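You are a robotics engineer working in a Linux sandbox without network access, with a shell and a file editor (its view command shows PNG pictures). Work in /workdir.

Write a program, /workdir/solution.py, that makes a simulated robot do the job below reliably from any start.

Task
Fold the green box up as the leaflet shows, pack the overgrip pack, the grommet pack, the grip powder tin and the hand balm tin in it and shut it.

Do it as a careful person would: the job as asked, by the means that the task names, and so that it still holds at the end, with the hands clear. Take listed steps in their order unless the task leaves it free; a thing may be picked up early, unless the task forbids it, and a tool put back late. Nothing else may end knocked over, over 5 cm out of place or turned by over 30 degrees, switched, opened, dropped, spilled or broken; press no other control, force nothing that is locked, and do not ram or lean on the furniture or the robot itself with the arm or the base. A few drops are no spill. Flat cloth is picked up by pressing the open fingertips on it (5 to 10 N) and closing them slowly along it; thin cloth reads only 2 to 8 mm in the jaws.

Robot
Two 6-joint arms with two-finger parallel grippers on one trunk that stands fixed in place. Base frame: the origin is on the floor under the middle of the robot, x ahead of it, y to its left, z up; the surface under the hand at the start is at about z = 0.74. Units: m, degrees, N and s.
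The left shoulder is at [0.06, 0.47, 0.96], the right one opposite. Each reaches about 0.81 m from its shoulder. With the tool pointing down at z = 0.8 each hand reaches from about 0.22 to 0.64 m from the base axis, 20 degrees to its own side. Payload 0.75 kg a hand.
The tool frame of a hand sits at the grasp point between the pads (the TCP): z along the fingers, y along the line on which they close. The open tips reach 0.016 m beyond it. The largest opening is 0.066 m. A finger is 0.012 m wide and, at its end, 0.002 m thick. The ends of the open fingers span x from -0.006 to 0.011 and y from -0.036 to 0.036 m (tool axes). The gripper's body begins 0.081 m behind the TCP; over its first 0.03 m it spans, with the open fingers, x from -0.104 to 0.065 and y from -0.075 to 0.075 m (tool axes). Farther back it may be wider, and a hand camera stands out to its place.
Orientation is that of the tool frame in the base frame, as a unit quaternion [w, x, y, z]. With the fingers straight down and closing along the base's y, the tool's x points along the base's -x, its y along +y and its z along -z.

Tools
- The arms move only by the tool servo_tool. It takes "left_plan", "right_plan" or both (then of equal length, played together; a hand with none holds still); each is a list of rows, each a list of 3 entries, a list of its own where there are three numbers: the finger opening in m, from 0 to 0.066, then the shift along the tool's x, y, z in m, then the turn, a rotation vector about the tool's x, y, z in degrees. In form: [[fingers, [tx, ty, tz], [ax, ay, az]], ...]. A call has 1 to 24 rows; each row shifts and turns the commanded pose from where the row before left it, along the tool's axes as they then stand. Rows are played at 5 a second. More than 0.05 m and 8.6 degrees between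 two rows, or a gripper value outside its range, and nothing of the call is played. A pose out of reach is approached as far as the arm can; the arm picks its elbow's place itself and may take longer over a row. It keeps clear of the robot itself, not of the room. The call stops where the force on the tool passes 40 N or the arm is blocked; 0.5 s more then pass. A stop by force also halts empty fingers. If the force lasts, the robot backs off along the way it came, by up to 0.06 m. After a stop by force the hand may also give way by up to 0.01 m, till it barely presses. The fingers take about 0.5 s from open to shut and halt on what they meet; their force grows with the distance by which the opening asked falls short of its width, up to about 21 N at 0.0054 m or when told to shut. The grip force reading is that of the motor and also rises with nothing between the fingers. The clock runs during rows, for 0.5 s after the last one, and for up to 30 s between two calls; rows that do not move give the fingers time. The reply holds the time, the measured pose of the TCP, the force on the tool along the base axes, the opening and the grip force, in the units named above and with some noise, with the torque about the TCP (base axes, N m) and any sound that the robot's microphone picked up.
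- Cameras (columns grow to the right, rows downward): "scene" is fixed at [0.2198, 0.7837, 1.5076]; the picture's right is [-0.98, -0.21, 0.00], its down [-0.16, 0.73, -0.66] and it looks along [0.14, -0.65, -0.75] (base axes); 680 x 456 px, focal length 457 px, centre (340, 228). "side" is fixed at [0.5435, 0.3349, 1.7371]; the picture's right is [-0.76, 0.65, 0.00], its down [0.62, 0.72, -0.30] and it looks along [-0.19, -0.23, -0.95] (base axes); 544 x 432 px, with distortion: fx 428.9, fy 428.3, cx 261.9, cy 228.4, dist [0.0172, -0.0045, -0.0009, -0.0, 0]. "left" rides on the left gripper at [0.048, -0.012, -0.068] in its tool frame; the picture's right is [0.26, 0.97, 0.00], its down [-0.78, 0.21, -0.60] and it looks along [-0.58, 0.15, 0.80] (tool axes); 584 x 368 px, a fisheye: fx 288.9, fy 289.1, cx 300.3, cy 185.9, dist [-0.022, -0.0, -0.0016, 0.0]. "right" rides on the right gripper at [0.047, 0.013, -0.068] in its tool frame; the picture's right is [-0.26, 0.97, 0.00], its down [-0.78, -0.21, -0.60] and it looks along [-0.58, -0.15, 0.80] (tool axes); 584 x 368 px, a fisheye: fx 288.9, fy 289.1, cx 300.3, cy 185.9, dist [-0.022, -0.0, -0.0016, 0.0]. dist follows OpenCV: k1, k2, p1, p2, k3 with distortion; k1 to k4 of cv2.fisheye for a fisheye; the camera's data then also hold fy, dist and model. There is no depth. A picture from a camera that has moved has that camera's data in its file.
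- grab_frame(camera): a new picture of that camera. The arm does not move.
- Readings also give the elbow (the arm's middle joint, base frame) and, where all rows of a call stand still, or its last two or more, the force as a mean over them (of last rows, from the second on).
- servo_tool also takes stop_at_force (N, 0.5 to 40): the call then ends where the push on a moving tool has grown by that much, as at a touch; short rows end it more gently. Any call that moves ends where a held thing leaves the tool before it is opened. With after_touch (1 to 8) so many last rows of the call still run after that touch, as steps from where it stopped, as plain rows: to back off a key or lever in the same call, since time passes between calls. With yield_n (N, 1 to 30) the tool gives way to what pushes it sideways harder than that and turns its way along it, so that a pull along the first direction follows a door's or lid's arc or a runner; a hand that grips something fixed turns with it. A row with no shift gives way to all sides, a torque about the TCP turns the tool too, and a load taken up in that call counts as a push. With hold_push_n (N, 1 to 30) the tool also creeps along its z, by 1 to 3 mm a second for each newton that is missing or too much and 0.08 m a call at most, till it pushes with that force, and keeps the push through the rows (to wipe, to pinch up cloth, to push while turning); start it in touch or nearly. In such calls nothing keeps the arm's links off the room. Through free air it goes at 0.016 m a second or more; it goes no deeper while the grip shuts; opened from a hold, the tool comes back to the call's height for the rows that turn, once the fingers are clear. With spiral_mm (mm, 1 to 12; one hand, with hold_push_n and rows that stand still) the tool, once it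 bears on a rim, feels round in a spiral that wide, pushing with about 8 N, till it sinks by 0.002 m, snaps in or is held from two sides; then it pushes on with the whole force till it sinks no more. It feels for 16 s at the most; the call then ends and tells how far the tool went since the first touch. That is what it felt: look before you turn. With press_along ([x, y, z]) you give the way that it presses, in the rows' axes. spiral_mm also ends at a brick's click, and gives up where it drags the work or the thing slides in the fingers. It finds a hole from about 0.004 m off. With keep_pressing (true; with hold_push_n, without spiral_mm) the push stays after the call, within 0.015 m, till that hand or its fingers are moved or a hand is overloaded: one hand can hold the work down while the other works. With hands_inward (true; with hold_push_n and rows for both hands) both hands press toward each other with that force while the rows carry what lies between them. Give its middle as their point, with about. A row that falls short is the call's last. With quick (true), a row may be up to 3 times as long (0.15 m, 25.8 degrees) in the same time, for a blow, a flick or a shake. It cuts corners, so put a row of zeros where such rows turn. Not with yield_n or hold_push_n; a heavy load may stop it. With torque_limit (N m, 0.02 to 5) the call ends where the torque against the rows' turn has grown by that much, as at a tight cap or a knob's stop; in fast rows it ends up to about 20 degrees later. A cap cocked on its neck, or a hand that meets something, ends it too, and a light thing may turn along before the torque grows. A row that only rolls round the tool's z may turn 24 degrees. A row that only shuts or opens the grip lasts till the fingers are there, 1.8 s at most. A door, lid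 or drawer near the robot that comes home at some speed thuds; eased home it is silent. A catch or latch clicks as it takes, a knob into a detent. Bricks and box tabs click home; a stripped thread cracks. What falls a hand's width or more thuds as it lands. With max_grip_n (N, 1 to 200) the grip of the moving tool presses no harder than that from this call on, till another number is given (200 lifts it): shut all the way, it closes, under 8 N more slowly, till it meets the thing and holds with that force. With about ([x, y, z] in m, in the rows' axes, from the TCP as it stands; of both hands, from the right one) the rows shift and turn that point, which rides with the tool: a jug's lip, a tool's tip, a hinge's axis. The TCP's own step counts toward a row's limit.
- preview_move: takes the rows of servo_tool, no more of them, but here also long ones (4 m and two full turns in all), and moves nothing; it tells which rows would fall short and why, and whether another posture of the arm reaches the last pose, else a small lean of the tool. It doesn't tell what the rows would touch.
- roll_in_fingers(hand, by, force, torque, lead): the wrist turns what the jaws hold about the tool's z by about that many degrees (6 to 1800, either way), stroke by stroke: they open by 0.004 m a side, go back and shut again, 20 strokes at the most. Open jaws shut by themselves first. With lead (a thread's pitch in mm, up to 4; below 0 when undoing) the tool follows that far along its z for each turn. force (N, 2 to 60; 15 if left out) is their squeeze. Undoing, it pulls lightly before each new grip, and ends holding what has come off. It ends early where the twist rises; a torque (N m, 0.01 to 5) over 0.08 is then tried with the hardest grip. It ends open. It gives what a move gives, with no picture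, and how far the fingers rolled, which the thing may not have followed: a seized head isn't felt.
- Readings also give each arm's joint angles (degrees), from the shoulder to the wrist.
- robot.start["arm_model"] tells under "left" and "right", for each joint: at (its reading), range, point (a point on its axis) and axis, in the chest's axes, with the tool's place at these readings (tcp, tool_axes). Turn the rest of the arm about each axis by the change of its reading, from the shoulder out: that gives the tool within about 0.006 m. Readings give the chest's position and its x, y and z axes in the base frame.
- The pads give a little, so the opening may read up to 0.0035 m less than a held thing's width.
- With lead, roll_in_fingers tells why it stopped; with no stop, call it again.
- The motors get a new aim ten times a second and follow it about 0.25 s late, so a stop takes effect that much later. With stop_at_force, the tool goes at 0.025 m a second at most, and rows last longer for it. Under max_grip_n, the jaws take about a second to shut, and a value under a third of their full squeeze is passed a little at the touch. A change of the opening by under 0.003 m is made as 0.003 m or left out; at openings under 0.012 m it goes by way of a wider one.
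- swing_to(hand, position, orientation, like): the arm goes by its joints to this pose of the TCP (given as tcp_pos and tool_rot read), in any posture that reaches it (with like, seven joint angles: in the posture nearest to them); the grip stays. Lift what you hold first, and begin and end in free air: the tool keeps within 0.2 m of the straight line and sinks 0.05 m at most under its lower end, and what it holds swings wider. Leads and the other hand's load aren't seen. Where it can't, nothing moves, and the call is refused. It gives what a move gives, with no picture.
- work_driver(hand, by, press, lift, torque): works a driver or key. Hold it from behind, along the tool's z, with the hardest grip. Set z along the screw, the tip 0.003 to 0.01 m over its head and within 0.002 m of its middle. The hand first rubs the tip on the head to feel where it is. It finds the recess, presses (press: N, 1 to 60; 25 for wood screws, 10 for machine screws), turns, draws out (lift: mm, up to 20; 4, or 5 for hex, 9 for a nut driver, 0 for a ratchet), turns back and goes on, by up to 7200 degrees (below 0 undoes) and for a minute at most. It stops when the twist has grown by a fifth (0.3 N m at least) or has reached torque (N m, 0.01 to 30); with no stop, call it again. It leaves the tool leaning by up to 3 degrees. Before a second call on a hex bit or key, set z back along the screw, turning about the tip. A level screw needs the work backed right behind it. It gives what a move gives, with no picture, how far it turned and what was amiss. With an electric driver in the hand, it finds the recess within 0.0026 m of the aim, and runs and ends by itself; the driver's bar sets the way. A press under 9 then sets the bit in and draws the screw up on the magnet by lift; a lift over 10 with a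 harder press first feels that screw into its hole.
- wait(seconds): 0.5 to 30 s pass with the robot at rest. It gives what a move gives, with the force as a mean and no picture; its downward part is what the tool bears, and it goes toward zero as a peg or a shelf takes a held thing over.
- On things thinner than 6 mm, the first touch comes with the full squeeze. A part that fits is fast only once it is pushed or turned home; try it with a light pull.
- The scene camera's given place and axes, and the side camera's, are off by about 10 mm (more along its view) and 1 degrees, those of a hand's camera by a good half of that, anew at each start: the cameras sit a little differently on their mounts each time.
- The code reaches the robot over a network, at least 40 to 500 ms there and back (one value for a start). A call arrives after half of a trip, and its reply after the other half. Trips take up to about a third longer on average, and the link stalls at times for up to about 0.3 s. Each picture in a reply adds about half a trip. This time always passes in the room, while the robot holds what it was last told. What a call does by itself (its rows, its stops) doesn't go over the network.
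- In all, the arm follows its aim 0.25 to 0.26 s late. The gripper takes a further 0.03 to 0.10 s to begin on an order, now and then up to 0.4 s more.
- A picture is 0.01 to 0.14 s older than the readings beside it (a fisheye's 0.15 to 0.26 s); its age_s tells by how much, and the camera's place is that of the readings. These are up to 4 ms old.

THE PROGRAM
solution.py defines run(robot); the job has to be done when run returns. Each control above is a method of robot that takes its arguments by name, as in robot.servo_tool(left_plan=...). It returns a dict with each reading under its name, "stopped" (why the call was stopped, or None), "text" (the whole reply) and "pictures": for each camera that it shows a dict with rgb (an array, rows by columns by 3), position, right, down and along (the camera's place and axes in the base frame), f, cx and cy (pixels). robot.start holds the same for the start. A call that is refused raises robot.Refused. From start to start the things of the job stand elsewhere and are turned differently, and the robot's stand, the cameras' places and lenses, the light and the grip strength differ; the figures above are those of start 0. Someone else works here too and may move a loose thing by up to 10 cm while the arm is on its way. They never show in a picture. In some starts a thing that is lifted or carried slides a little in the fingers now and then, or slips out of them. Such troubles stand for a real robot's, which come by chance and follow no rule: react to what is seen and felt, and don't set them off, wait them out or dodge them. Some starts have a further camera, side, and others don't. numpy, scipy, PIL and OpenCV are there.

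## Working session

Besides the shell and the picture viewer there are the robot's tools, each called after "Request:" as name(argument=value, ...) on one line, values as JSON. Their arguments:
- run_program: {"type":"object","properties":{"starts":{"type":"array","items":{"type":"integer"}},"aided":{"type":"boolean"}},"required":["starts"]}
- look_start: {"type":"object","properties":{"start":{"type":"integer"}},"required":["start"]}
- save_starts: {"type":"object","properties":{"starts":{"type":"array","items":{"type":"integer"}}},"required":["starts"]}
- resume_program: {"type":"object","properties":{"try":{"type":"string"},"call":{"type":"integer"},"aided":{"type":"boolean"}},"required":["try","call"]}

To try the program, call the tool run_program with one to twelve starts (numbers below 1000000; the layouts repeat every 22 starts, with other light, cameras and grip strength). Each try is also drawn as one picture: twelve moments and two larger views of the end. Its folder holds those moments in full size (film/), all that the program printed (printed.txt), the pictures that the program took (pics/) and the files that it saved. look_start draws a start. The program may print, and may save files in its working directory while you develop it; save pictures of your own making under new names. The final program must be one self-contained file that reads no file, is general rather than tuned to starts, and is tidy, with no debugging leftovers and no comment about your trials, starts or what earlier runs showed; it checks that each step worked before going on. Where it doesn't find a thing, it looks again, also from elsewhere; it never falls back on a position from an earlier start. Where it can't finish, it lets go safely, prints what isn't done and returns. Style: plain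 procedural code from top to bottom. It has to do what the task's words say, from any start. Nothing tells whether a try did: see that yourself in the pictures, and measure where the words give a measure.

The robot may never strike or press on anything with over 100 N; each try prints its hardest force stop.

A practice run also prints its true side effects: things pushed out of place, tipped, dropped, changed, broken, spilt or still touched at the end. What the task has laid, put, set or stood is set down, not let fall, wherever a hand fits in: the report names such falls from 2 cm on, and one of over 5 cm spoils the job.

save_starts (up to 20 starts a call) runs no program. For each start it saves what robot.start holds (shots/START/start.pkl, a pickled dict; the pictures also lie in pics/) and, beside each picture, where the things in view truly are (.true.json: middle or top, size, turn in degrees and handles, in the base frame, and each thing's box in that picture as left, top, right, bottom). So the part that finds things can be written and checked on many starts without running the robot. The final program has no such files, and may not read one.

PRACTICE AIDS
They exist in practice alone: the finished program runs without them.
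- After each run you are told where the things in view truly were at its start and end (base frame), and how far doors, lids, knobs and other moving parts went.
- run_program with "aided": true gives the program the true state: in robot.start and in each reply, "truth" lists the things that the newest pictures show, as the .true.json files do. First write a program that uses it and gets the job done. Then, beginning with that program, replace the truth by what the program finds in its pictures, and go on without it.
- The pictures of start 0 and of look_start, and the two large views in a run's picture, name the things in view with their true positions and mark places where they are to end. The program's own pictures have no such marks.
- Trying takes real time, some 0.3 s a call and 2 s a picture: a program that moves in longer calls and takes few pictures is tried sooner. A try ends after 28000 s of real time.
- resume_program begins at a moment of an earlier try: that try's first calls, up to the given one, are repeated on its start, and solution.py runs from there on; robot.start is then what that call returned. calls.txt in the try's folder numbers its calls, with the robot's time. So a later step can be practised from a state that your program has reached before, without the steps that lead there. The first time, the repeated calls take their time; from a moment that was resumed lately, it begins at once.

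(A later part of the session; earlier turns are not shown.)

Request:
run_program(starts=[143,144,145,146,147,148,149,150,151,152,153,154], aided=true)

```text
start 143: the program ran to its end; ended at 1524 s after 793 calls; force stops 0; side effects: none; picture: runs/073_start143/film.png
truly, at the start (base frame, m): green box middle [0.373, 0.183, 0.741], turned 0.0 degrees; overgrip pack middle [0.4, -0.089, 0.758], turned 4.0 degrees; green box inside top [0.373, 0.185, 0.743], turned 0.0 degrees; grommet pack middle [0.48, -0.083, 0.758], turned 4.0 degrees; grip powder tin middle [0.406, -0.194, 0.758], turned 4.0 degrees; hand balm tin middle [0.486, -0.188, 0.758], turned 4.0 degrees; goods board middle [0.442, -0.141, 0.746], turned 4.0 degrees; green box front wall middle [0.373, 0.08, 0.741], turned to -0.0 degrees (shut 90.0, open 0.0); green box back wall middle [0.373, 0.286, 0.741], turned to -0.0 degrees (shut 90.0, open 0.0); green box right side middle [0.486, 0.183, 0.741], turned to -0.0 degrees (shut 90.0, open 0.0); green box left side middle [0.26, 0.183, 0.741], turned to -0.0 degrees (shut 90.0, open 0.0); green box wall top middle [0.373, 0.05, 0.741], turned to -0.0 degrees (shut 90.0, open 0.0); green box right front ear middle [0.486, 0.08, 0.741], turned to -0.0 degrees (shut 90.0, open 0.0); green box right back ear middle [0.486, 0.286, 0.741], turned to 0.0 degrees (shut 90.0, open 0.0); green box left front ear middle [0.26, 0.081, 0.741], turned to -0.0 degrees (shut 90.0, open 0.0); green box left back ear middle [0.26, 0.286, 0.741], turned to 0.0 degrees (shut 90.0, open 0.0)
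truly, at the end (base frame, m): green box inside top [0.375, 0.099, 0.743], turned -9.0 degrees; goods board middle [0.442, -0.141, 0.746], turned 4.0 degrees; green box wall top middle [0.364, 0.025, 0.795], turned to 88.2 degrees (shut 90.0, open 0.0); green box lid middle [0.376, 0.103, 0.791], turned to 93.5 degrees (shut 90.0, open 0.0); green box front wall middle [0.364, 0.021, 0.768], turned to 89.5 degrees (shut 90.0, open 0.0); green box inner wall middle [0.365, 0.028, 0.769], turned to 91.0 degrees (shut 90.0, open 0.0); green box left lid wing middle [0.296, 0.113, 0.771], turned to 95.1 degrees (shut 90.0, open 0.0); green box lid flap middle [0.365, 0.032, 0.766], turned to 86.5 degrees (shut 90.0, open 0.0); green box left side middle [0.29, 0.11, 0.768], turned to 91.4 degrees (shut 90.0, open 0.0); green box back wall middle [0.386, 0.173, 0.768], turned to 89.2 degrees (shut 90.0, open 0.0); green box right side middle [0.461, 0.084, 0.768], turned to 89.6 degrees (shut 90.0, open 0.0); red t-shirt middle [0.667, -0.344, 0.772], its own corners (two of the hem, then the upper outer ends) [[0.746, -0.34, 0.741], [0.674, -0.348, 0.741], [0.618, -0.246, 0.741], [0.722, -0.421, 0.741]], the middle of its top edge [0.583, -0.322, 0.745], 21% lying open
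truly, parts that move: green box front wall turns from 90 (shut) to 0 (open) degrees: -0 at the start, -1.9 to 90.7 on the way, 89.5 at the end; green box back wall turns from 90 (shut) to 0 (open) degrees: -0 at the start, -1.2 to 90.5 on the way, 89.2 at the end; green box right side turns from 90 (shut) to 0 (open) degrees: -0 at the start, -0 to 146.3 on the way, 89.6 at the end; green box left side turns from 90 (shut) to 0 (open) degrees: -0 at the start, -0 to 147.5 on the way, 91.4 at the end; green box wall top turns from 90 (shut) to 0 (open) degrees: -0 at the start, -0 to 97.7 on the way, 88.2 at the end; green box right front ear turns from 90 (shut) to 0 (open) degrees: -0 at the start, -22.6 to 145.9 on the way, 89.6 at the end; green box right back ear turns from 90 (shut) to 0 (open) degrees: 0 at the start, -22.8 to 147.2 on the way, 89.6 at the end; green box left front ear turns from 90 (shut) to 0 (open) degrees: -0 at the start, -26.4 to 146.2 on the way, 89.6 at the end
survey 50; fold_sides 169; fold_ears 303; inner 370; lock_front 414; fold_lid_flaps 596; pack 742; shut_lid 793; DONE

start 144: the program ran to its end; ended at 1657 s after 729 calls; force stops 0; side effects: none; picture: runs/073_start144/film.png
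truly, at the start (base frame, m): green box middle [0.463, 0.154, 0.741], turned 16.0 degrees; overgrip pack middle [0.544, -0.099, 0.758], turned -82.0 degrees; green box inside top [0.462, 0.156, 0.743], turned 16.0 degrees; grommet pack middle [0.555, -0.178, 0.758], turned -82.0 degrees; grip powder tin middle [0.44, -0.111, 0.758], turned -82.0 degrees; hand balm tin middle [0.451, -0.191, 0.758], turned -82.0 degrees; goods board middle [0.495, -0.144, 0.746], turned -82.0 degrees; green box left side middle [0.354, 0.124, 0.741], turned to -0.0 degrees (shut 90.0, open 0.0); green box left back ear middle [0.326, 0.223, 0.741], turned to 0.0 degrees (shut 90.0, open 0.0); green box left front ear middle [0.381, 0.025, 0.741], turned to -0.0 degrees (shut 90.0, open 0.0); green box back wall middle [0.435, 0.254, 0.741], turned to -0.0 degrees (shut 90.0, open 0.0); green box left lid wing middle [0.31, 0.324, 0.741], turned to 0.0 degrees (shut 90.0, open 0.0); green box inner wall middle [0.506, -0.002, 0.741], turned to 0.0 degrees (shut 90.0, open 0.0); green box front wall middle [0.49, 0.055, 0.741], turned to -0.0 degrees (shut 90.0, open 0.0); green box wall top middle [0.498, 0.026, 0.741], turned to -0.0 degrees (shut 90.0, open 0.0); green box lid middle [0.409, 0.348, 0.741], turned to 0.0 degrees (shut 90.0, open 0.0)
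truly, at the end (base frame, m): green box middle [0.376, 0.097, 0.741], turned -8.0 degrees; overgrip pack middle [0.351, 0.131, 0.753], turned -98.0 degrees; green box inside top [0.376, 0.099, 0.743], turned -8.0 degrees; grommet pack middle [0.411, 0.122, 0.753], turned -97.0 degrees; grip powder tin middle [0.401, 0.067, 0.753], turned -31.0 degrees; hand balm tin middle [0.342, 0.077, 0.753], turned -30.0 degrees; green box lid middle [0.377, 0.104, 0.791], turned to 94.8 degrees (shut 90.0, open 0.0); green box wall top middle [0.366, 0.024, 0.795], turned to 82.1 degrees (shut 90.0, open 0.0); goods board middle [0.494, -0.144, 0.746], turned -82.0 degrees; green box front wall middle [0.366, 0.021, 0.768], turned to 89.5 degrees (shut 90.0, open 0.0); green box left lid wing middle [0.297, 0.113, 0.771], turned to 95.7 degrees (shut 90.0, open 0.0); green box inner wall middle [0.366, 0.028, 0.769], turned to 97.1 degrees (shut 90.0, open 0.0); green box left front ear middle [0.31, 0.032, 0.767], turned to 89.6 degrees (shut 90.0, open 0.0); green box left side middle [0.291, 0.109, 0.768], turned to 91.4 degrees (shut 90.0, open 0.0); green box lid flap middle [0.367, 0.033, 0.766], turned to 84.9 degrees (shut 90.0, open 0.0); green box right front ear middle [0.423, 0.017, 0.768], turned to 89.6 degrees (shut 90.0, open 0.0)
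truly, parts that move: green box left side turns from 90 (shut) to 0 (open) degrees: -0 at the start, -0 to 145.2 on the way, 91.4 at the end; green box left back ear turns from 90 (shut) to 0 (open) degrees: 0 at the start, -20.4 to 148.6 on the way, 89.5 at the end; green box left front ear turns from 90 (shut) to 0 (open) degrees: -0 at the start, -20.1 to 145.7 on the way, 89.6 at the end; green box back wall turns from 90 (shut) to 0 (open) degrees: -0 at the start, -0.3 to 90.4 on the way, 87.8 at the end; green box left lid wing turns from 90 (shut) to 0 (open) degrees: 0 at the start, 0 to 163.9 on the way, 95.7 at the end; green box inner wall turns from 90 (shut) to 0 (open) degrees: 0 at the start, 0 to 108.2 on the way, 97.1 at the end; green box front wall turns from 90 (shut) to 0 (open) degrees: -0 at the start, -2.4 to 92.1 on the way, 89.5 at the end; green box wall top turns from 90 (shut) to 0 (open) degrees: -0 at the start, -0 to 96.5 on the way, 82.1 at the end
survey 49; fold_sides 168; fold_ears 291; inner 333; lock_front 370; fold_lid_flaps 544; pack 680; shut_lid 729; DONE

start 145: the program ran to its end; ended at 1634 s after 785 calls; force stops 0; side effects: none; picture: runs/073_start145/film.png
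truly, at the start (base frame, m): green box middle [0.311, 0.163, 0.741], turned 20.0 degrees; overgrip pack middle [0.397, -0.21, 0.758], turned -159.0 degrees; green box inside top [0.31, 0.165, 0.743], turned 20.0 degrees; grommet pack middle [0.323, -0.238, 0.758], turned -159.0 degrees; grip powder tin middle [0.362, -0.111, 0.758], turned -159.0 degrees; hand balm tin middle [0.287, -0.14, 0.758], turned -159.0 degrees; goods board middle [0.342, -0.172, 0.746], turned -159.0 degrees; green box front wall middle [0.346, 0.066, 0.741], turned to -0.0 degrees (shut 90.0, open 0.0); green box wall top middle [0.356, 0.038, 0.741], turned to -0.0 degrees (shut 90.0, open 0.0); green box inner wall middle [0.366, 0.01, 0.741], turned to -0.0 degrees (shut 90.0, open 0.0); green box right front ear middle [0.452, 0.105, 0.741], turned to -0.0 degrees (shut 90.0, open 0.0); green box right side middle [0.417, 0.202, 0.741], turned to -0.0 degrees (shut 90.0, open 0.0); green box left front ear middle [0.239, 0.029, 0.741], turned to -0.0 degrees (shut 90.0, open 0.0); green box left side middle [0.204, 0.125, 0.741], turned to -0.0 degrees (shut 90.0, open 0.0); green box back wall middle [0.276, 0.26, 0.741], turned to -0.0 degrees (shut 90.0, open 0.0); green box right back ear middle [0.382, 0.298, 0.741], turned to 0.0 degrees (shut 90.0, open 0.0)
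truly, at the end (base frame, m): green box middle [0.362, 0.097, 0.741], turned -8.0 degrees; overgrip pack middle [0.339, 0.134, 0.753], turned -97.0 degrees; green box inside top [0.363, 0.099, 0.743], turned -8.0 degrees; grommet pack middle [0.398, 0.123, 0.753], turned -99.0 degrees; grip powder tin middle [0.388, 0.068, 0.753], turned -137.0 degrees; hand balm tin middle [0.327, 0.076, 0.753], turned -138.0 degrees; goods board middle [0.342, -0.172, 0.746], turned -159.0 degrees; green box wall top middle [0.353, 0.024, 0.795], turned to 84.4 degrees (shut 90.0, open 0.0); green box lid middle [0.363, 0.103, 0.791], turned to 93.4 degrees (shut 90.0, open 0.0); green box front wall middle [0.352, 0.021, 0.768], turned to 89.5 degrees (shut 90.0, open 0.0); green box inner wall middle [0.353, 0.028, 0.769], turned to 94.7 degrees (shut 90.0, open 0.0); green box left lid wing middle [0.284, 0.111, 0.771], turned to 97.8 degrees (shut 90.0, open 0.0); green box right front ear middle [0.409, 0.017, 0.768], turned to 89.6 degrees (shut 90.0, open 0.0); green box left front ear middle [0.297, 0.032, 0.767], turned to 89.6 degrees (shut 90.0, open 0.0); green box lid flap middle [0.354, 0.032, 0.766], turned to 86.6 degrees (shut 90.0, open 0.0); green box left side middle [0.277, 0.109, 0.768], turned to 91.4 degrees (shut 90.0, open 0.0)
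truly, parts that move: green box front wall turns from 90 (shut) to 0 (open) degrees: -0 at the start, -3 to 90.8 on the way, 89.5 at the end; green box wall top turns from 90 (shut) to 0 (open) degrees: -0 at the start, -0 to 96.6 on the way, 84.4 at the end; green box inner wall turns from 90 (shut) to 0 (open) degrees: -0 at the start, -1.3 to 103.1 on the way, 94.7 at the end; green box right front ear turns from 90 (shut) to 0 (open) degrees: -0 at the start, -19.8 to 146.8 on the way, 89.6 at the end; green box right side turns from 90 (shut) to 0 (open) degrees: -0 at the start, -0 to 145.2 on the way, 89.6 at the end; green box left front ear turns from 90 (shut) to 0 (open) degrees: -0 at the start, -23.1 to 146.5 on the way, 89.6 at the end; green box left side turns from 90 (shut) to 0 (open) degrees: -0 at the start, -0 to 146.4 on the way, 91.4 at the end; green box back wall turns from 90 (shut) to 0 (open) degrees: -0 at the start, -0.4 to 90.4 on the way, 89.2 at the end
survey 49; fold_sides 172; fold_ears 285; inner 379; lock_front 416; fold_lid_flaps 600; pack 736; shut_lid 785; DONE

start 146: the program ran to its end; ended at 1595 s after 825 calls; force stops 4, the hardest at 49 N; side effects: none; picture: runs/073_start146/film.png
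truly, at the start (base frame, m): green box middle [0.373, 0.14, 0.741], turned 31.0 degrees; overgrip pack middle [0.417, -0.149, 0.758], turned -76.0 degrees; green box inside top [0.372, 0.141, 0.743], turned 31.0 degrees; grommet pack middle [0.436, -0.227, 0.758], turned -76.0 degrees; grip powder tin middle [0.315, -0.172, 0.758], turned -76.0 degrees; hand balm tin middle [0.334, -0.25, 0.758], turned -76.0 degrees; green box left side middle [0.276, 0.081, 0.741], turned to -0.0 degrees (shut 90.0, open 0.0); green box left front ear middle [0.33, -0.007, 0.741], turned to -0.0 degrees (shut 90.0, open 0.0); green box front wall middle [0.426, 0.051, 0.741], turned to -0.0 degrees (shut 90.0, open 0.0); green box left back ear middle [0.223, 0.168, 0.741], turned to 0.0 degrees (shut 90.0, open 0.0); green box back wall middle [0.319, 0.228, 0.741], turned to -0.0 degrees (shut 90.0, open 0.0); green box wall top middle [0.442, 0.026, 0.741], turned to -0.0 degrees (shut 90.0, open 0.0); goods board middle [0.373, -0.199, 0.746], turned -76.0 degrees; green box inner wall middle [0.457, 0.001, 0.741], turned to 0.0 degrees (shut 90.0, open 0.0); red t-shirt middle [0.617, -0.344, 0.772], its own corners (two of the hem, then the upper outer ends) [[0.696, -0.34, 0.741], [0.624, -0.348, 0.741], [0.568, -0.246, 0.741], [0.672, -0.421, 0.741]], the middle of its top edge [0.533, -0.322, 0.745], 21% lying open; green box right side middle [0.469, 0.199, 0.741], turned to -0.0 degrees (shut 90.0, open 0.0)
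truly, at the end (base frame, m): green box middle [0.36, 0.093, 0.741], turned -7.0 degrees; overgrip pack middle [0.335, 0.13, 0.753], turned -97.0 degrees; green box inside top [0.361, 0.094, 0.743], turned -7.0 degrees; grommet pack middle [0.394, 0.121, 0.753], turned -97.0 degrees; grip powder tin middle [0.388, 0.065, 0.753], turned -54.0 degrees; hand balm tin middle [0.329, 0.07, 0.753], turned -24.0 degrees; goods board middle [0.373, -0.199, 0.746], turned -76.0 degrees; green box wall top middle [0.351, 0.02, 0.795], turned to 78.4 degrees (shut 90.0, open 0.0); green box lid middle [0.361, 0.1, 0.791], turned to 94.8 degrees (shut 90.0, open 0.0); green box front wall middle [0.351, 0.017, 0.768], turned to 89.6 degrees (shut 90.0, open 0.0); green box inner wall middle [0.352, 0.024, 0.77], turned to 100.6 degrees (shut 90.0, open 0.0); green box left front ear middle [0.295, 0.027, 0.767], turned to 89.6 degrees (shut 90.0, open 0.0); green box lid flap middle [0.352, 0.028, 0.766], turned to 84.9 degrees (shut 90.0, open 0.0); green box left lid wing middle [0.281, 0.107, 0.771], turned to 94.5 degrees (shut 90.0, open 0.0); green box left side middle [0.275, 0.103, 0.768], turned to 91.4 degrees (shut 90.0, open 0.0); green box left back ear middle [0.314, 0.173, 0.767], turned to 89.5 degrees (shut 90.0, open 0.0)
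truly, parts that move: green box left side turns from 90 (shut) to 0 (open) degrees: -0 at the start, -0 to 146.4 on the way, 91.4 at the end; green box left front ear turns from 90 (shut) to 0 (open) degrees: -0 at the start, -22.9 to 144.3 on the way, 89.6 at the end; green box front wall turns from 90 (shut) to 0 (open) degrees: -0 at the start, -0.5 to 91.3 on the way, 89.6 at the end; green box left back ear turns from 90 (shut) to 0 (open) degrees: 0 at the start, -23.2 to 149.3 on the way, 89.5 at the end; green box back wall turns from 90 (shut) to 0 (open) degrees: -0 at the start, -0.9 to 90.4 on the way, 87.8 at the end; green box wall top turns from 90 (shut) to 0 (open) degrees: -0 at the start, -0.4 to 80.7 on the way, 78.4 at the end; green box inner wall turns from 90 (shut) to 0 (open) degrees: 0 at the start, 0 to 121.4 on the way, 100.6 at the end; green box right side turns from 90 (shut) to 0 (open) degrees: -0 at the start, -0 to 145.9 on the way, 89.7 at the end
survey 49; fold_sides 186; fold_ears 300; inner 382; lock_front 422; fold_lid_flaps 656; pack 776; shut_lid 825; DONE

start 147: the program ran to its end; ended at 1608 s after 809 calls; force stops 1, the hardest at 40 N; side effects: none; picture: runs/073_start147/film.png
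truly, at the start (base frame, m): green box middle [0.402, 0.158, 0.741], turned 29.0 degrees; overgrip pack middle [0.31, -0.195, 0.758], turned 95.0 degrees; green box inside top [0.401, 0.16, 0.743], turned 29.0 degrees; grommet pack middle [0.303, -0.115, 0.758], turned 95.0 degrees; grip powder tin middle [0.415, -0.187, 0.758], turned 95.0 degrees; hand balm tin middle [0.408, -0.107, 0.758], turned 95.0 degrees; goods board middle [0.362, -0.152, 0.746], turned 95.0 degrees; green box left front ear middle [0.353, 0.014, 0.741], turned to -0.0 degrees (shut 90.0, open 0.0); green box left side middle [0.303, 0.103, 0.741], turned to -0.0 degrees (shut 90.0, open 0.0); green box inner wall middle [0.481, 0.016, 0.741], turned to -0.0 degrees (shut 90.0, open 0.0); red t-shirt middle [0.617, -0.344, 0.772], its own corners (two of the hem, then the upper outer ends) [[0.696, -0.339, 0.741], [0.624, -0.348, 0.741], [0.568, -0.246, 0.741], [0.672, -0.421, 0.741]], the middle of its top edge [0.533, -0.322, 0.745], 21% lying open; green box left back ear middle [0.253, 0.193, 0.741], turned to 0.0 degrees (shut 90.0, open 0.0); green box wall top middle [0.467, 0.042, 0.741], turned to -0.0 degrees (shut 90.0, open 0.0); green box front wall middle [0.452, 0.068, 0.741], turned to -0.0 degrees (shut 90.0, open 0.0); green box back wall middle [0.351, 0.248, 0.741], turned to -0.0 degrees (shut 90.0, open 0.0); green box left lid wing middle [0.213, 0.287, 0.741], turned to 0.0 degrees (shut 90.0, open 0.0)
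truly, at the end (base frame, m): green box middle [0.38, 0.094, 0.741], turned -10.0 degrees; green box inside top [0.38, 0.096, 0.743], turned -10.0 degrees; goods board middle [0.362, -0.152, 0.746], turned 95.0 degrees; green box wall top middle [0.368, 0.022, 0.795], turned to 78.2 degrees (shut 90.0, open 0.0); green box lid middle [0.381, 0.101, 0.791], turned to 94.9 degrees (shut 90.0, open 0.0); green box front wall middle [0.367, 0.019, 0.768], turned to 89.6 degrees (shut 90.0, open 0.0); green box inner wall middle [0.369, 0.026, 0.77], turned to 100.8 degrees (shut 90.0, open 0.0); green box left lid wing middle [0.301, 0.113, 0.771], turned to 91.3 degrees (shut 90.0, open 0.0); green box left side middle [0.295, 0.109, 0.768], turned to 91.4 degrees (shut 90.0, open 0.0); green box back wall middle [0.393, 0.171, 0.768], turned to 87.8 degrees (shut 90.0, open 0.0); green box right lid wing middle [0.462, 0.086, 0.771], turned to 90.6 degrees (shut 90.0, open 0.0); green box right side middle [0.466, 0.08, 0.768], turned to 89.7 degrees (shut 90.0, open 0.0); red t-shirt middle [0.617, -0.344, 0.772], its own corners (two of the hem, then the upper outer ends) [[0.696, -0.339, 0.741], [0.624, -0.348, 0.741], [0.568, -0.246, 0.741], [0.672, -0.421, 0.741]], the middle of its top edge [0.533, -0.322, 0.745], 21% lying open; box leaflet middle [0.693, 0.178, 0.873], turned -78.0 degrees
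truly, parts that move: green box left front ear turns from 90 (shut) to 0 (open) degrees: -0 at the start, -23.4 to 147 on the way, 89.6 at the end; green box left side turns from 90 (shut) to 0 (open) degrees: -0 at the start, -0 to 146.6 on the way, 91.4 at the end; green box inner wall turns from 90 (shut) to 0 (open) degrees: -0 at the start, -0 to 123.8 on the way, 100.8 at the end; green box left back ear turns from 90 (shut) to 0 (open) degrees: 0 at the start, -23.7 to 148.7 on the way, 89.5 at the end; green box wall top turns from 90 (shut) to 0 (open) degrees: -0 at the start, -0 to 80.3 on the way, 78.2 at the end; green box front wall turns from 90 (shut) to 0 (open) degrees: -0 at the start, -0.3 to 90.6 on the way, 89.6 at the end; green box back wall turns from 90 (shut) to 0 (open) degrees: -0 at the start, -0.8 to 90.4 on the way, 87.8 at the end; green box left lid wing turns from 90 (shut) to 0 (open) degrees: 0 at the start, 0 to 156.5 on the way, 91.3 at the end
survey 50; fold_sides 180; fold_ears 303; inner 383; lock_front 420; fold_lid_flaps 612; pack 758; shut_lid 809; DONE

start 148: the program ran to its end; ended at 1549 s after 760 calls; force stops 0; side effects: none; picture: runs/073_start148/film.png
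truly, at the start (base frame, m): green box middle [0.437, 0.128, 0.741], turned 19.0 degrees; overgrip pack middle [0.36, -0.214, 0.758], turned 8.0 degrees; green box inside top [0.436, 0.13, 0.743], turned 19.0 degrees; grommet pack middle [0.439, -0.203, 0.758], turned 8.0 degrees; grip powder tin middle [0.373, -0.319, 0.758], turned 8.0 degrees; hand balm tin middle [0.452, -0.307, 0.758], turned 8.0 degrees; green box left side middle [0.33, 0.092, 0.741], turned to -0.0 degrees (shut 90.0, open 0.0); green box left front ear middle [0.363, -0.005, 0.741], turned to -0.0 degrees (shut 90.0, open 0.0); green box left back ear middle [0.297, 0.189, 0.741], turned to 0.0 degrees (shut 90.0, open 0.0); green box front wall middle [0.47, 0.031, 0.741], turned to -0.0 degrees (shut 90.0, open 0.0); green box wall top middle [0.48, 0.002, 0.741], turned to -0.0 degrees (shut 90.0, open 0.0); green box back wall middle [0.404, 0.226, 0.741], turned to -0.0 degrees (shut 90.0, open 0.0); green box inner wall middle [0.49, -0.025, 0.741], turned to 0.0 degrees (shut 90.0, open 0.0); goods board middle [0.406, -0.263, 0.746], turned 8.0 degrees; green box right side middle [0.544, 0.165, 0.741], turned to -0.0 degrees (shut 90.0, open 0.0); green box left lid wing middle [0.274, 0.289, 0.741], turned to 0.0 degrees (shut 90.0, open 0.0)
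truly, at the end (base frame, m): green box middle [0.367, 0.091, 0.741], turned -5.0 degrees; green box inside top [0.367, 0.093, 0.743], turned -5.0 degrees; goods board middle [0.405, -0.264, 0.746], turned 8.0 degrees; green box wall top middle [0.36, 0.018, 0.795], turned to 79.3 degrees (shut 90.0, open 0.0); green box front wall middle [0.36, 0.014, 0.768], turned to 89.6 degrees (shut 90.0, open 0.0); green box lid middle [0.367, 0.098, 0.791], turned to 94.7 degrees (shut 90.0, open 0.0); green box inner wall middle [0.361, 0.022, 0.77], turned to 99.8 degrees (shut 90.0, open 0.0); green box left lid wing middle [0.287, 0.102, 0.771], turned to 95.0 degrees (shut 90.0, open 0.0); green box left side middle [0.281, 0.098, 0.768], turned to 90.9 degrees (shut 90.0, open 0.0); green box back wall middle [0.373, 0.168, 0.768], turned to 87.9 degrees (shut 90.0, open 0.0); green box right lid wing middle [0.447, 0.089, 0.771], turned to 94.7 degrees (shut 90.0, open 0.0); green box right side middle [0.453, 0.084, 0.768], turned to 89.7 degrees (shut 90.0, open 0.0); red t-shirt middle [0.667, -0.444, 0.772], its own corners (two of the hem, then the upper outer ends) [[0.746, -0.44, 0.741], [0.674, -0.448, 0.741], [0.618, -0.346, 0.741], [0.722, -0.521, 0.741]], the middle of its top edge [0.583, -0.422, 0.745], 21% lying open
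truly, parts that move: green box left side turns from 90 (shut) to 0 (open) degrees: -0 at the start, -0 to 146.4 on the way, 90.9 at the end; green box left front ear turns from 90 (shut) to 0 (open) degrees: -0 at the start, -23 to 146.7 on the way, 89.6 at the end; green box left back ear turns from 90 (shut) to 0 (open) degrees: 0 at the start, -23.2 to 148.6 on the way, 89.5 at the end; green box front wall turns from 90 (shut) to 0 (open) degrees: -0 at the start, -0.2 to 91.1 on the way, 89.6 at the end; green box wall top turns from 90 (shut) to 0 (open) degrees: -0 at the start, -0 to 80.9 on the way, 79.3 at the end; green box back wall turns from 90 (shut) to 0 (open) degrees: -0 at the start, -0.4 to 90.1 on the way, 87.9 at the end; green box inner wall turns from 90 (shut) to 0 (open) degrees: 0 at the start, 0 to 122.4 on the way, 99.8 at the end; green box right side turns from 90 (shut) to 0 (open) degrees: -0 at the start, -0 to 143.5 on the way, 89.7 at the end
survey 50; fold_sides 157; fold_ears 291; inner 348; lock_front 387; fold_lid_flaps 580; pack 709; shut_lid 760; DONE

start 149: the program ran to its end; ended at 1461 s after 748 calls; force stops 0; side effects: none; picture: runs/073_start149/film.png
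truly, at the start (base frame, m): green box middle [0.393, 0.269, 0.741], turned 25.0 degrees; overgrip pack middle [0.364, -0.057, 0.758], turned 5.0 degrees; green box inside top [0.392, 0.271, 0.743], turned 25.0 degrees; grommet pack middle [0.444, -0.049, 0.758], turned 5.0 degrees; grip powder tin middle [0.372, -0.161, 0.758], turned 5.0 degrees; hand balm tin middle [0.452, -0.154, 0.758], turned 5.0 degrees; goods board middle [0.407, -0.108, 0.746], turned 5.0 degrees; green box left front ear middle [0.335, 0.128, 0.741], turned to -0.0 degrees (shut 90.0, open 0.0); green box front wall middle [0.437, 0.176, 0.741], turned to -0.0 degrees (shut 90.0, open 0.0); green box left side middle [0.291, 0.22, 0.741], turned to -0.0 degrees (shut 90.0, open 0.0); green box wall top middle [0.45, 0.149, 0.741], turned to -0.0 degrees (shut 90.0, open 0.0); green box inner wall middle [0.463, 0.122, 0.741], turned to -0.0 degrees (shut 90.0, open 0.0); green box right front ear middle [0.539, 0.225, 0.741], turned to -0.0 degrees (shut 90.0, open 0.0); green box left back ear middle [0.247, 0.313, 0.741], turned to 0.0 degrees (shut 90.0, open 0.0); green box back wall middle [0.349, 0.362, 0.741], turned to -0.0 degrees (shut 90.0, open 0.0); green box right side middle [0.495, 0.318, 0.741], turned to -0.0 degrees (shut 90.0, open 0.0)
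truly, at the end (base frame, m): green box middle [0.361, 0.113, 0.741], turned -7.0 degrees; overgrip pack middle [0.338, 0.148, 0.753], turned 83.0 degrees; green box inside top [0.361, 0.115, 0.743], turned -7.0 degrees; grommet pack middle [0.393, 0.142, 0.753], turned 84.0 degrees; grip powder tin middle [0.387, 0.082, 0.753], turned 57.0 degrees; hand balm tin middle [0.327, 0.092, 0.753], turned 57.0 degrees; goods board middle [0.407, -0.11, 0.746], turned 5.0 degrees; green box lid middle [0.361, 0.12, 0.791], turned to 94.5 degrees (shut 90.0, open 0.0); green box wall top middle [0.352, 0.04, 0.795], turned to 80.4 degrees (shut 90.0, open 0.0); green box left lid wing middle [0.28, 0.127, 0.771], turned to 91.4 degrees (shut 90.0, open 0.0); green box front wall middle [0.351, 0.037, 0.768], turned to 89.6 degrees (shut 90.0, open 0.0); green box left side middle [0.275, 0.123, 0.768], turned to 91.4 degrees (shut 90.0, open 0.0); green box inner wall middle [0.352, 0.044, 0.769], turned to 98.7 degrees (shut 90.0, open 0.0); green box left back ear middle [0.313, 0.193, 0.767], turned to 89.6 degrees (shut 90.0, open 0.0); green box right front ear middle [0.409, 0.033, 0.768], turned to 89.6 degrees (shut 90.0, open 0.0); green box left front ear middle [0.296, 0.047, 0.767], turned to 89.6 degrees (shut 90.0, open 0.0)
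truly, parts that move: green box left front ear turns from 90 (shut) to 0 (open) degrees: -0 at the start, -26.6 to 145.6 on the way, 89.6 at the end; green box front wall turns from 90 (shut) to 0 (open) degrees: -0 at the start, -1 to 91.7 on the way, 89.6 at the end; green box left side turns from 90 (shut) to 0 (open) degrees: -0 at the start, -0 to 147.7 on the way, 91.4 at the end; green box wall top turns from 90 (shut) to 0 (open) degrees: -0 at the start, -0 to 82.9 on the way, 80.4 at the end; green box inner wall turns from 90 (shut) to 0 (open) degrees: -0 at the start, -0 to 123.8 on the way, 98.7 at the end; green box right front ear turns from 90 (shut) to 0 (open) degrees: -0 at the start, -20.6 to 144.5 on the way, 89.6 at the end; green box left back ear turns from 90 (shut) to 0 (open) degrees: 0 at the start, -27 to 148.9 on the way, 89.6 at the end; green box back wall turns from 90 (shut) to 0 (open) degrees: -0 at the start, -1.7 to 90.3 on the way, 88.1 at the end
survey 49; fold_sides 148; fold_ears 262; inner 348; lock_front 389; fold_lid_flaps 563; pack 699; shut_lid 748; DONE

start 150: the program ran to its end; ended at 1609 s after 801 calls; force stops 2, the hardest at 40 N; side effects: none; picture: runs/073_start150/film.png
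truly, at the start (base frame, m): green box middle [0.328, 0.17, 0.741], turned -13.0 degrees; overgrip pack middle [0.546, -0.14, 0.758], turned -101.0 degrees; green box inside top [0.329, 0.171, 0.743], turned -13.0 degrees; grommet pack middle [0.531, -0.219, 0.758], turned -101.0 degrees; grip powder tin middle [0.444, -0.118, 0.758], turned -101.0 degrees; hand balm tin middle [0.428, -0.197, 0.758], turned -101.0 degrees; goods board middle [0.485, -0.167, 0.746], turned -101.0 degrees; green box front wall middle [0.305, 0.069, 0.741], turned to -0.0 degrees (shut 90.0, open 0.0); green box wall top middle [0.298, 0.04, 0.741], turned to -0.0 degrees (shut 90.0, open 0.0); green box inner wall middle [0.291, 0.011, 0.741], turned to -0.0 degrees (shut 90.0, open 0.0); green box left front ear middle [0.195, 0.096, 0.741], turned to -0.0 degrees (shut 90.0, open 0.0); green box left side middle [0.218, 0.196, 0.741], turned to -0.0 degrees (shut 90.0, open 0.0); green box right front ear middle [0.415, 0.044, 0.741], turned to -0.0 degrees (shut 90.0, open 0.0); green box right side middle [0.438, 0.144, 0.741], turned to -0.0 degrees (shut 90.0, open 0.0); green box back wall middle [0.352, 0.27, 0.741], turned to -0.0 degrees (shut 90.0, open 0.0); green box left back ear middle [0.242, 0.295, 0.741], turned to 0.0 degrees (shut 90.0, open 0.0)
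truly, at the end (base frame, m): green box middle [0.36, 0.1, 0.741], turned -7.0 degrees; overgrip pack middle [0.334, 0.139, 0.753], turned -97.0 degrees; green box inside top [0.36, 0.101, 0.743], turned -7.0 degrees; grommet pack middle [0.391, 0.13, 0.753], turned -97.0 degrees; grip powder tin middle [0.386, 0.073, 0.753], turned -47.0 degrees; hand balm tin middle [0.327, 0.078, 0.753], turned -48.0 degrees; goods board middle [0.485, -0.167, 0.746], turned -101.0 degrees; green box lid middle [0.361, 0.107, 0.791], turned to 94.8 degrees (shut 90.0, open 0.0); green box wall top middle [0.35, 0.027, 0.795], turned to 86.5 degrees (shut 90.0, open 0.0); green box front wall middle [0.35, 0.023, 0.768], turned to 89.5 degrees (shut 90.0, open 0.0); green box left lid wing middle [0.281, 0.114, 0.771], turned to 95.1 degrees (shut 90.0, open 0.0); green box inner wall middle [0.351, 0.03, 0.769], turned to 92.7 degrees (shut 90.0, open 0.0); green box left side middle [0.274, 0.11, 0.768], turned to 91.4 degrees (shut 90.0, open 0.0); green box left front ear middle [0.294, 0.034, 0.767], turned to 89.6 degrees (shut 90.0, open 0.0); green box right front ear middle [0.407, 0.02, 0.768], turned to 89.6 degrees (shut 90.0, open 0.0); green box lid flap middle [0.352, 0.035, 0.766], turned to 84.9 degrees (shut 90.0, open 0.0)
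truly, parts that move: green box front wall turns from 90 (shut) to 0 (open) degrees: -0 at the start, -1.5 to 90.9 on the way, 89.5 at the end; green box wall top turns from 90 (shut) to 0 (open) degrees: -0 at the start, -0 to 96.9 on the way, 86.5 at the end; green box inner wall turns from 90 (shut) to 0 (open) degrees: -0 at the start, -0 to 106.7 on the way, 92.7 at the end; green box left front ear turns from 90 (shut) to 0 (open) degrees: -0 at the start, -20.6 to 146.2 on the way, 89.6 at the end; green box left side turns from 90 (shut) to 0 (open) degrees: -0 at the start, -0 to 145.5 on the way, 91.4 at the end; green box right front ear turns from 90 (shut) to 0 (open) degrees: -0 at the start, -18.4 to 146.7 on the way, 89.6 at the end; green box right side turns from 90 (shut) to 0 (open) degrees: -0 at the start, -0 to 144.6 on the way, 89.7 at the end; green box back wall turns from 90 (shut) to 0 (open) degrees: -0 at the start, -0.3 to 90.5 on the way, 87.8 at the end
survey 49; fold_sides 182; fold_ears 295; inner 365; lock_front 402; fold_lid_flaps 616; pack 752; shut_lid 801; DONE

start 151: the program ran to its end; ended at 1551 s after 787 calls; force stops 0; side effects: none; picture: runs/073_start151/film.png
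truly, at the start (base frame, m): green box middle [0.356, 0.1, 0.741], turned 16.0 degrees; overgrip pack middle [0.39, -0.296, 0.758], turned -159.0 degrees; green box inside top [0.355, 0.102, 0.743], turned 16.0 degrees; grommet pack middle [0.316, -0.325, 0.758], turned -159.0 degrees; grip powder tin middle [0.354, -0.198, 0.758], turned -159.0 degrees; hand balm tin middle [0.279, -0.227, 0.758], turned -159.0 degrees; goods board middle [0.335, -0.259, 0.746], turned -159.0 degrees; green box left front ear middle [0.276, -0.03, 0.741], turned to -0.0 degrees (shut 90.0, open 0.0); green box left side middle [0.247, 0.069, 0.741], turned to -0.0 degrees (shut 90.0, open 0.0); green box front wall middle [0.384, 0.001, 0.741], turned to -0.0 degrees (shut 90.0, open 0.0); green box wall top middle [0.393, -0.028, 0.741], turned to -0.0 degrees (shut 90.0, open 0.0); green box inner wall middle [0.401, -0.056, 0.741], turned to -0.0 degrees (shut 90.0, open 0.0); green box left back ear middle [0.218, 0.167, 0.741], turned to 0.0 degrees (shut 90.0, open 0.0); green box back wall middle [0.327, 0.199, 0.741], turned to -0.0 degrees (shut 90.0, open 0.0); green box right front ear middle [0.493, 0.033, 0.741], turned to -0.0 degrees (shut 90.0, open 0.0); green box right side middle [0.464, 0.132, 0.741], turned to -0.0 degrees (shut 90.0, open 0.0)
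truly, at the end (base frame, m): green box middle [0.351, 0.108, 0.741], turned -7.0 degrees; green box inside top [0.351, 0.11, 0.743], turned -7.0 degrees; goods board middle [0.335, -0.259, 0.746], turned -159.0 degrees; green box lid middle [0.352, 0.115, 0.791], turned to 94.6 degrees (shut 90.0, open 0.0); green box wall top middle [0.342, 0.035, 0.795], turned to 83.8 degrees (shut 90.0, open 0.0); green box left lid wing middle [0.272, 0.123, 0.771], turned to 95.6 degrees (shut 90.0, open 0.0); green box front wall middle [0.341, 0.032, 0.768], turned to 89.5 degrees (shut 90.0, open 0.0); green box left side middle [0.266, 0.119, 0.768], turned to 91.4 degrees (shut 90.0, open 0.0); green box inner wall middle [0.342, 0.039, 0.769], turned to 95.3 degrees (shut 90.0, open 0.0); green box lid flap middle [0.343, 0.043, 0.766], turned to 85.2 degrees (shut 90.0, open 0.0); green box back wall middle [0.361, 0.185, 0.768], turned to 87.8 degrees (shut 90.0, open 0.0); green box right side middle [0.437, 0.097, 0.768], turned to 89.7 degrees (shut 90.0, open 0.0); red t-shirt middle [0.667, -0.394, 0.772], its own corners (two of the hem, then the upper outer ends) [[0.746, -0.39, 0.741], [0.674, -0.398, 0.741], [0.618, -0.296, 0.741], [0.722, -0.471, 0.741]], the middle of its top edge [0.583, -0.372, 0.745], 21% lying open; box leaflet middle [0.685, 0.231, 0.873], turned -76.0 degrees
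truly, parts that move: green box left front ear turns from 90 (shut) to 0 (open) degrees: -0 at the start, -23.8 to 147.8 on the way, 89.6 at the end; green box left side turns from 90 (shut) to 0 (open) degrees: -0 at the start, -0 to 146.7 on the way, 91.4 at the end; green box front wall turns from 90 (shut) to 0 (open) degrees: -0 at the start, -0.1 to 90.7 on the way, 89.5 at the end; green box wall top turns from 90 (shut) to 0 (open) degrees: -0 at the start, -0 to 97.7 on the way, 83.8 at the end; green box inner wall turns from 90 (shut) to 0 (open) degrees: -0 at the start, -1.3 to 108.9 on the way, 95.3 at the end; green box left back ear turns from 90 (shut) to 0 (open) degrees: 0 at the start, -24.1 to 149.5 on the way, 89.5 at the end; green box back wall turns from 90 (shut) to 0 (open) degrees: -0 at the start, -0.3 to 90.5 on the way, 87.8 at the end; green box right front ear turns from 90 (shut) to 0 (open) degrees: -0 at the start, -17.5 to 145.7 on the way, 89.6 at the end
survey 50; fold_sides 180; fold_ears 314; inner 381; lock_front 419; fold_lid_flaps 590; pack 736; shut_lid 787; DONE

start 152: the program ran to its end; ended at 1555 s after 825 calls; force stops 0; side effects: none; picture: runs/073_start152/film.png
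truly, at the start (base frame, m): green box middle [0.406, 0.143, 0.741], turned 14.0 degrees; overgrip pack middle [0.295, -0.122, 0.758], turned -4.0 degrees; green box inside top [0.405, 0.145, 0.743], turned 14.0 degrees; grommet pack middle [0.375, -0.127, 0.758], turned -4.0 degrees; grip powder tin middle [0.286, -0.226, 0.758], turned -4.0 degrees; hand balm tin middle [0.366, -0.232, 0.758], turned -4.0 degrees; green box left side middle [0.296, 0.115, 0.741], turned to -0.0 degrees (shut 90.0, open 0.0); green box left front ear middle [0.322, 0.015, 0.741], turned to -0.0 degrees (shut 90.0, open 0.0); goods board middle [0.329, -0.179, 0.746], turned -4.0 degrees; green box front wall middle [0.431, 0.043, 0.741], turned to -0.0 degrees (shut 90.0, open 0.0); green box left back ear middle [0.27, 0.214, 0.741], turned to 0.0 degrees (shut 90.0, open 0.0); green box wall top middle [0.439, 0.014, 0.741], turned to -0.0 degrees (shut 90.0, open 0.0); green box inner wall middle [0.446, -0.014, 0.741], turned to -0.0 degrees (shut 90.0, open 0.0); green box back wall middle [0.38, 0.243, 0.741], turned to -0.0 degrees (shut 90.0, open 0.0); green box right side middle [0.515, 0.171, 0.741], turned to -0.0 degrees (shut 90.0, open 0.0); green box right front ear middle [0.541, 0.072, 0.741], turned to -0.0 degrees (shut 90.0, open 0.0)
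truly, at the end (base frame, m): green box middle [0.364, 0.1, 0.741], turned -9.0 degrees; green box inside top [0.364, 0.102, 0.743], turned -9.0 degrees; goods board middle [0.329, -0.179, 0.746], turned -4.0 degrees; green box lid middle [0.365, 0.107, 0.791], turned to 94.8 degrees (shut 90.0, open 0.0); green box wall top middle [0.353, 0.027, 0.795], turned to 84.7 degrees (shut 90.0, open 0.0); green box front wall middle [0.353, 0.024, 0.768], turned to 89.5 degrees (shut 90.0, open 0.0); green box left lid wing middle [0.286, 0.117, 0.771], turned to 95.6 degrees (shut 90.0, open 0.0); green box left side middle [0.279, 0.113, 0.768], turned to 91.4 degrees (shut 90.0, open 0.0); green box inner wall middle [0.354, 0.031, 0.769], turned to 94.5 degrees (shut 90.0, open 0.0); green box back wall middle [0.375, 0.177, 0.768], turned to 87.8 degrees (shut 90.0, open 0.0); green box right side middle [0.45, 0.087, 0.768], turned to 89.7 degrees (shut 90.0, open 0.0); red t-shirt middle [0.667, -0.344, 0.772], its own corners (two of the hem, then the upper outer ends) [[0.746, -0.34, 0.741], [0.674, -0.348, 0.741], [0.618, -0.246, 0.741], [0.722, -0.421, 0.741]], the middle of its top edge [0.583, -0.322, 0.745], 21% lying open; box leaflet middle [0.717, 0.182, 0.873], turned -99.0 degrees
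truly, parts that move: green box left side turns from 90 (shut) to 0 (open) degrees: -0 at the start, -0 to 146.4 on the way, 91.4 at the end; green box left front ear turns from 90 (shut) to 0 (open) degrees: -0 at the start, -23.1 to 146.6 on the way, 89.6 at the end; green box front wall turns from 90 (shut) to 0 (open) degrees: -0 at the start, -0.1 to 91 on the way, 89.5 at the end; green box left back ear turns from 90 (shut) to 0 (open) degrees: 0 at the start, -23.4 to 148.7 on the way, 89.5 at the end; green box wall top turns from 90 (shut) to 0 (open) degrees: -0 at the start, -0 to 96.7 on the way, 84.7 at the end; green box inner wall turns from 90 (shut) to 0 (open) degrees: -0 at the start, -0 to 107.9 on the way, 94.5 at the end; green box back wall turns from 90 (shut) to 0 (open) degrees: -0 at the start, -0.2 to 90.5 on the way, 87.8 at the end; green box right side turns from 90 (shut) to 0 (open) degrees: -0 at the start, -0 to 144.3 on the way, 89.7 at the end
survey 50; fold_sides 168; fold_ears 302; inner 369; lock_front 407; fold_lid_flaps 610; pack 774; shut_lid 825; DONE

start 153: the program ran to its end; ended at 1561 s after 743 calls; force stops 0; side effects: none; picture: runs/073_start153/film.png
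truly, at the start (base frame, m): green box middle [0.317, 0.144, 0.741], turned -12.0 degrees; overgrip pack middle [0.441, -0.254, 0.758], turned -167.0 degrees; green box inside top [0.317, 0.146, 0.743], turned -12.0 degrees; grommet pack middle [0.364, -0.272, 0.758], turned -167.0 degrees; grip powder tin middle [0.419, -0.151, 0.758], turned -167.0 degrees; hand balm tin middle [0.341, -0.17, 0.758], turned -167.0 degrees; green box front wall middle [0.295, 0.043, 0.741], turned to -0.0 degrees (shut 90.0, open 0.0); green box right front ear middle [0.405, 0.02, 0.741], turned to -0.0 degrees (shut 90.0, open 0.0); green box wall top middle [0.288, 0.014, 0.741], turned to -0.0 degrees (shut 90.0, open 0.0); green box right side middle [0.427, 0.12, 0.741], turned to -0.0 degrees (shut 90.0, open 0.0); green box inner wall middle [0.282, -0.014, 0.741], turned to -0.0 degrees (shut 90.0, open 0.0); goods board middle [0.392, -0.209, 0.746], turned -167.0 degrees; green box left front ear middle [0.184, 0.069, 0.741], turned to -0.0 degrees (shut 90.0, open 0.0); green box left side middle [0.206, 0.169, 0.741], turned to -0.0 degrees (shut 90.0, open 0.0); green box back wall middle [0.339, 0.245, 0.741], turned to -0.0 degrees (shut 90.0, open 0.0); green box right back ear middle [0.449, 0.22, 0.741], turned to 0.0 degrees (shut 90.0, open 0.0)
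truly, at the end (base frame, m): green box middle [0.365, 0.105, 0.741], turned -7.0 degrees; overgrip pack middle [0.339, 0.14, 0.753], turned -97.0 degrees; green box inside top [0.365, 0.106, 0.743], turned -7.0 degrees; grommet pack middle [0.398, 0.131, 0.753], turned -97.0 degrees; grip powder tin middle [0.391, 0.076, 0.753], turned -114.0 degrees; hand balm tin middle [0.332, 0.083, 0.753], turned -143.0 degrees; goods board middle [0.392, -0.209, 0.746], turned -167.0 degrees; green box lid middle [0.366, 0.112, 0.791], turned to 94.8 degrees (shut 90.0, open 0.0); green box wall top middle [0.355, 0.032, 0.795], turned to 84.9 degrees (shut 90.0, open 0.0); green box front wall middle [0.355, 0.028, 0.768], turned to 89.5 degrees (shut 90.0, open 0.0); green box left lid wing middle [0.286, 0.119, 0.771], turned to 95.3 degrees (shut 90.0, open 0.0); green box inner wall middle [0.356, 0.035, 0.769], turned to 94.3 degrees (shut 90.0, open 0.0); green box left side middle [0.28, 0.116, 0.768], turned to 91.4 degrees (shut 90.0, open 0.0); green box right front ear middle [0.412, 0.024, 0.768], turned to 89.6 degrees (shut 90.0, open 0.0); green box left front ear middle [0.299, 0.039, 0.767], turned to 89.6 degrees (shut 90.0, open 0.0); green box lid flap middle [0.356, 0.04, 0.766], turned to 84.9 degrees (shut 90.0, open 0.0)
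truly, parts that move: green box front wall turns from 90 (shut) to 0 (open) degrees: -0 at the start, -0.4 to 90.8 on the way, 89.5 at the end; green box right front ear turns from 90 (shut) to 0 (open) degrees: -0 at the start, -18.9 to 145.5 on the way, 89.6 at the end; green box wall top turns from 90 (shut) to 0 (open) degrees: -0 at the start, -0 to 97.9 on the way, 84.9 at the end; green box right side turns from 90 (shut) to 0 (open) degrees: -0 at the start, -0 to 145 on the way, 89.7 at the end; green box inner wall turns from 90 (shut) to 0 (open) degrees: -0 at the start, -1.1 to 105.5 on the way, 94.3 at the end; green box left front ear turns from 90 (shut) to 0 (open) degrees: -0 at the start, -25.3 to 145.6 on the way, 89.6 at the end; green box left side turns from 90 (shut) to 0 (open) degrees: -0 at the start, -0 to 147.2 on the way, 91.4 at the end; green box back wall turns from 90 (shut) to 0 (open) degrees: -0 at the start, -1.2 to 90.4 on the way, 87.8 at the end
survey 49; fold_sides 193; fold_ears 316; inner 367; lock_front 404; fold_lid_flaps 558; pack 694; shut_lid 743; DONE

start 154: the program ran to its end; ended at 1602 s after 796 calls; force stops 2, the hardest at 40 N; side effects: none; picture: runs/073_start154/film.png
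truly, at the start (base frame, m): green box middle [0.35, 0.233, 0.741], turned -27.0 degrees; overgrip pack middle [0.346, -0.09, 0.758], turned -2.0 degrees; green box inside top [0.35, 0.234, 0.743], turned -27.0 degrees; grommet pack middle [0.426, -0.092, 0.758], turned -2.0 degrees; grip powder tin middle [0.342, -0.195, 0.758], turned -2.0 degrees; hand balm tin middle [0.422, -0.197, 0.758], turned -2.0 degrees; green box front wall middle [0.303, 0.141, 0.741], turned to -0.0 degrees (shut 90.0, open 0.0); green box wall top middle [0.289, 0.114, 0.741], turned to -0.0 degrees (shut 90.0, open 0.0); goods board middle [0.383, -0.146, 0.746], turned -2.0 degrees; green box inner wall middle [0.276, 0.088, 0.741], turned to -0.0 degrees (shut 90.0, open 0.0); green box right front ear middle [0.404, 0.09, 0.741], turned to -0.0 degrees (shut 90.0, open 0.0); green box left front ear middle [0.202, 0.193, 0.741], turned to -0.0 degrees (shut 90.0, open 0.0); green box right side middle [0.451, 0.182, 0.741], turned to -0.0 degrees (shut 90.0, open 0.0); green box left side middle [0.249, 0.284, 0.741], turned to -0.0 degrees (shut 90.0, open 0.0); green box back wall middle [0.396, 0.325, 0.741], turned to -0.0 degrees (shut 90.0, open 0.0); green box right back ear middle [0.497, 0.273, 0.741], turned to 0.0 degrees (shut 90.0, open 0.0)
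truly, at the end (base frame, m): green box middle [0.355, 0.108, 0.741], turned -9.0 degrees; overgrip pack middle [0.331, 0.143, 0.753], turned 80.0 degrees; green box inside top [0.355, 0.109, 0.743], turned -9.0 degrees; grommet pack middle [0.39, 0.132, 0.753], turned 80.0 degrees; grip powder tin middle [0.378, 0.078, 0.753], turned 51.0 degrees; hand balm tin middle [0.319, 0.088, 0.753], turned 51.0 degrees; goods board middle [0.383, -0.146, 0.746], turned -2.0 degrees; green box lid middle [0.356, 0.114, 0.791], turned to 94.8 degrees (shut 90.0, open 0.0); green box wall top middle [0.343, 0.035, 0.795], turned to 84.2 degrees (shut 90.0, open 0.0); green box front wall middle [0.342, 0.032, 0.768], turned to 89.5 degrees (shut 90.0, open 0.0); green box left lid wing middle [0.276, 0.126, 0.771], turned to 93.7 degrees (shut 90.0, open 0.0); green box left side middle [0.27, 0.122, 0.768], turned to 91.4 degrees (shut 90.0, open 0.0); green box inner wall middle [0.343, 0.039, 0.769], turned to 94.9 degrees (shut 90.0, open 0.0); green box right front ear middle [0.399, 0.026, 0.768], turned to 89.6 degrees (shut 90.0, open 0.0); green box lid flap middle [0.344, 0.043, 0.766], turned to 84.9 degrees (shut 90.0, open 0.0); green box left front ear middle [0.287, 0.044, 0.767], turned to 89.6 degrees (shut 90.0, open 0.0)
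truly, parts that move: green box front wall turns from 90 (shut) to 0 (open) degrees: -0 at the start, -0.3 to 91.2 on the way, 89.5 at the end; green box wall top turns from 90 (shut) to 0 (open) degrees: -0 at the start, -0.1 to 98.1 on the way, 84.2 at the end; green box inner wall turns from 90 (shut) to 0 (open) degrees: -0 at the start, -1 to 106.9 on the way, 94.9 at the end; green box right front ear turns from 90 (shut) to 0 (open) degrees: -0 at the start, -14.7 to 145.4 on the way, 89.6 at the end; green box left front ear turns from 90 (shut) to 0 (open) degrees: -0 at the start, -19.9 to 148.7 on the way, 89.6 at the end; green box right side turns from 90 (shut) to 0 (open) degrees: -0 at the start, -0 to 143.3 on the way, 89.7 at the end; green box left side turns from 90 (shut) to 0 (open) degrees: -0 at the start, -0 to 145.2 on the way, 91.4 at the end; green box back wall turns from 90 (shut) to 0 (open) degrees: -0 at the start, -0.2 to 90.3 on the way, 87.8 at the end
survey 49; fold_sides 171; fold_ears 292; inner 363; lock_front 406; fold_lid_flaps 611; pack 747; shut_lid 796; DONE
```

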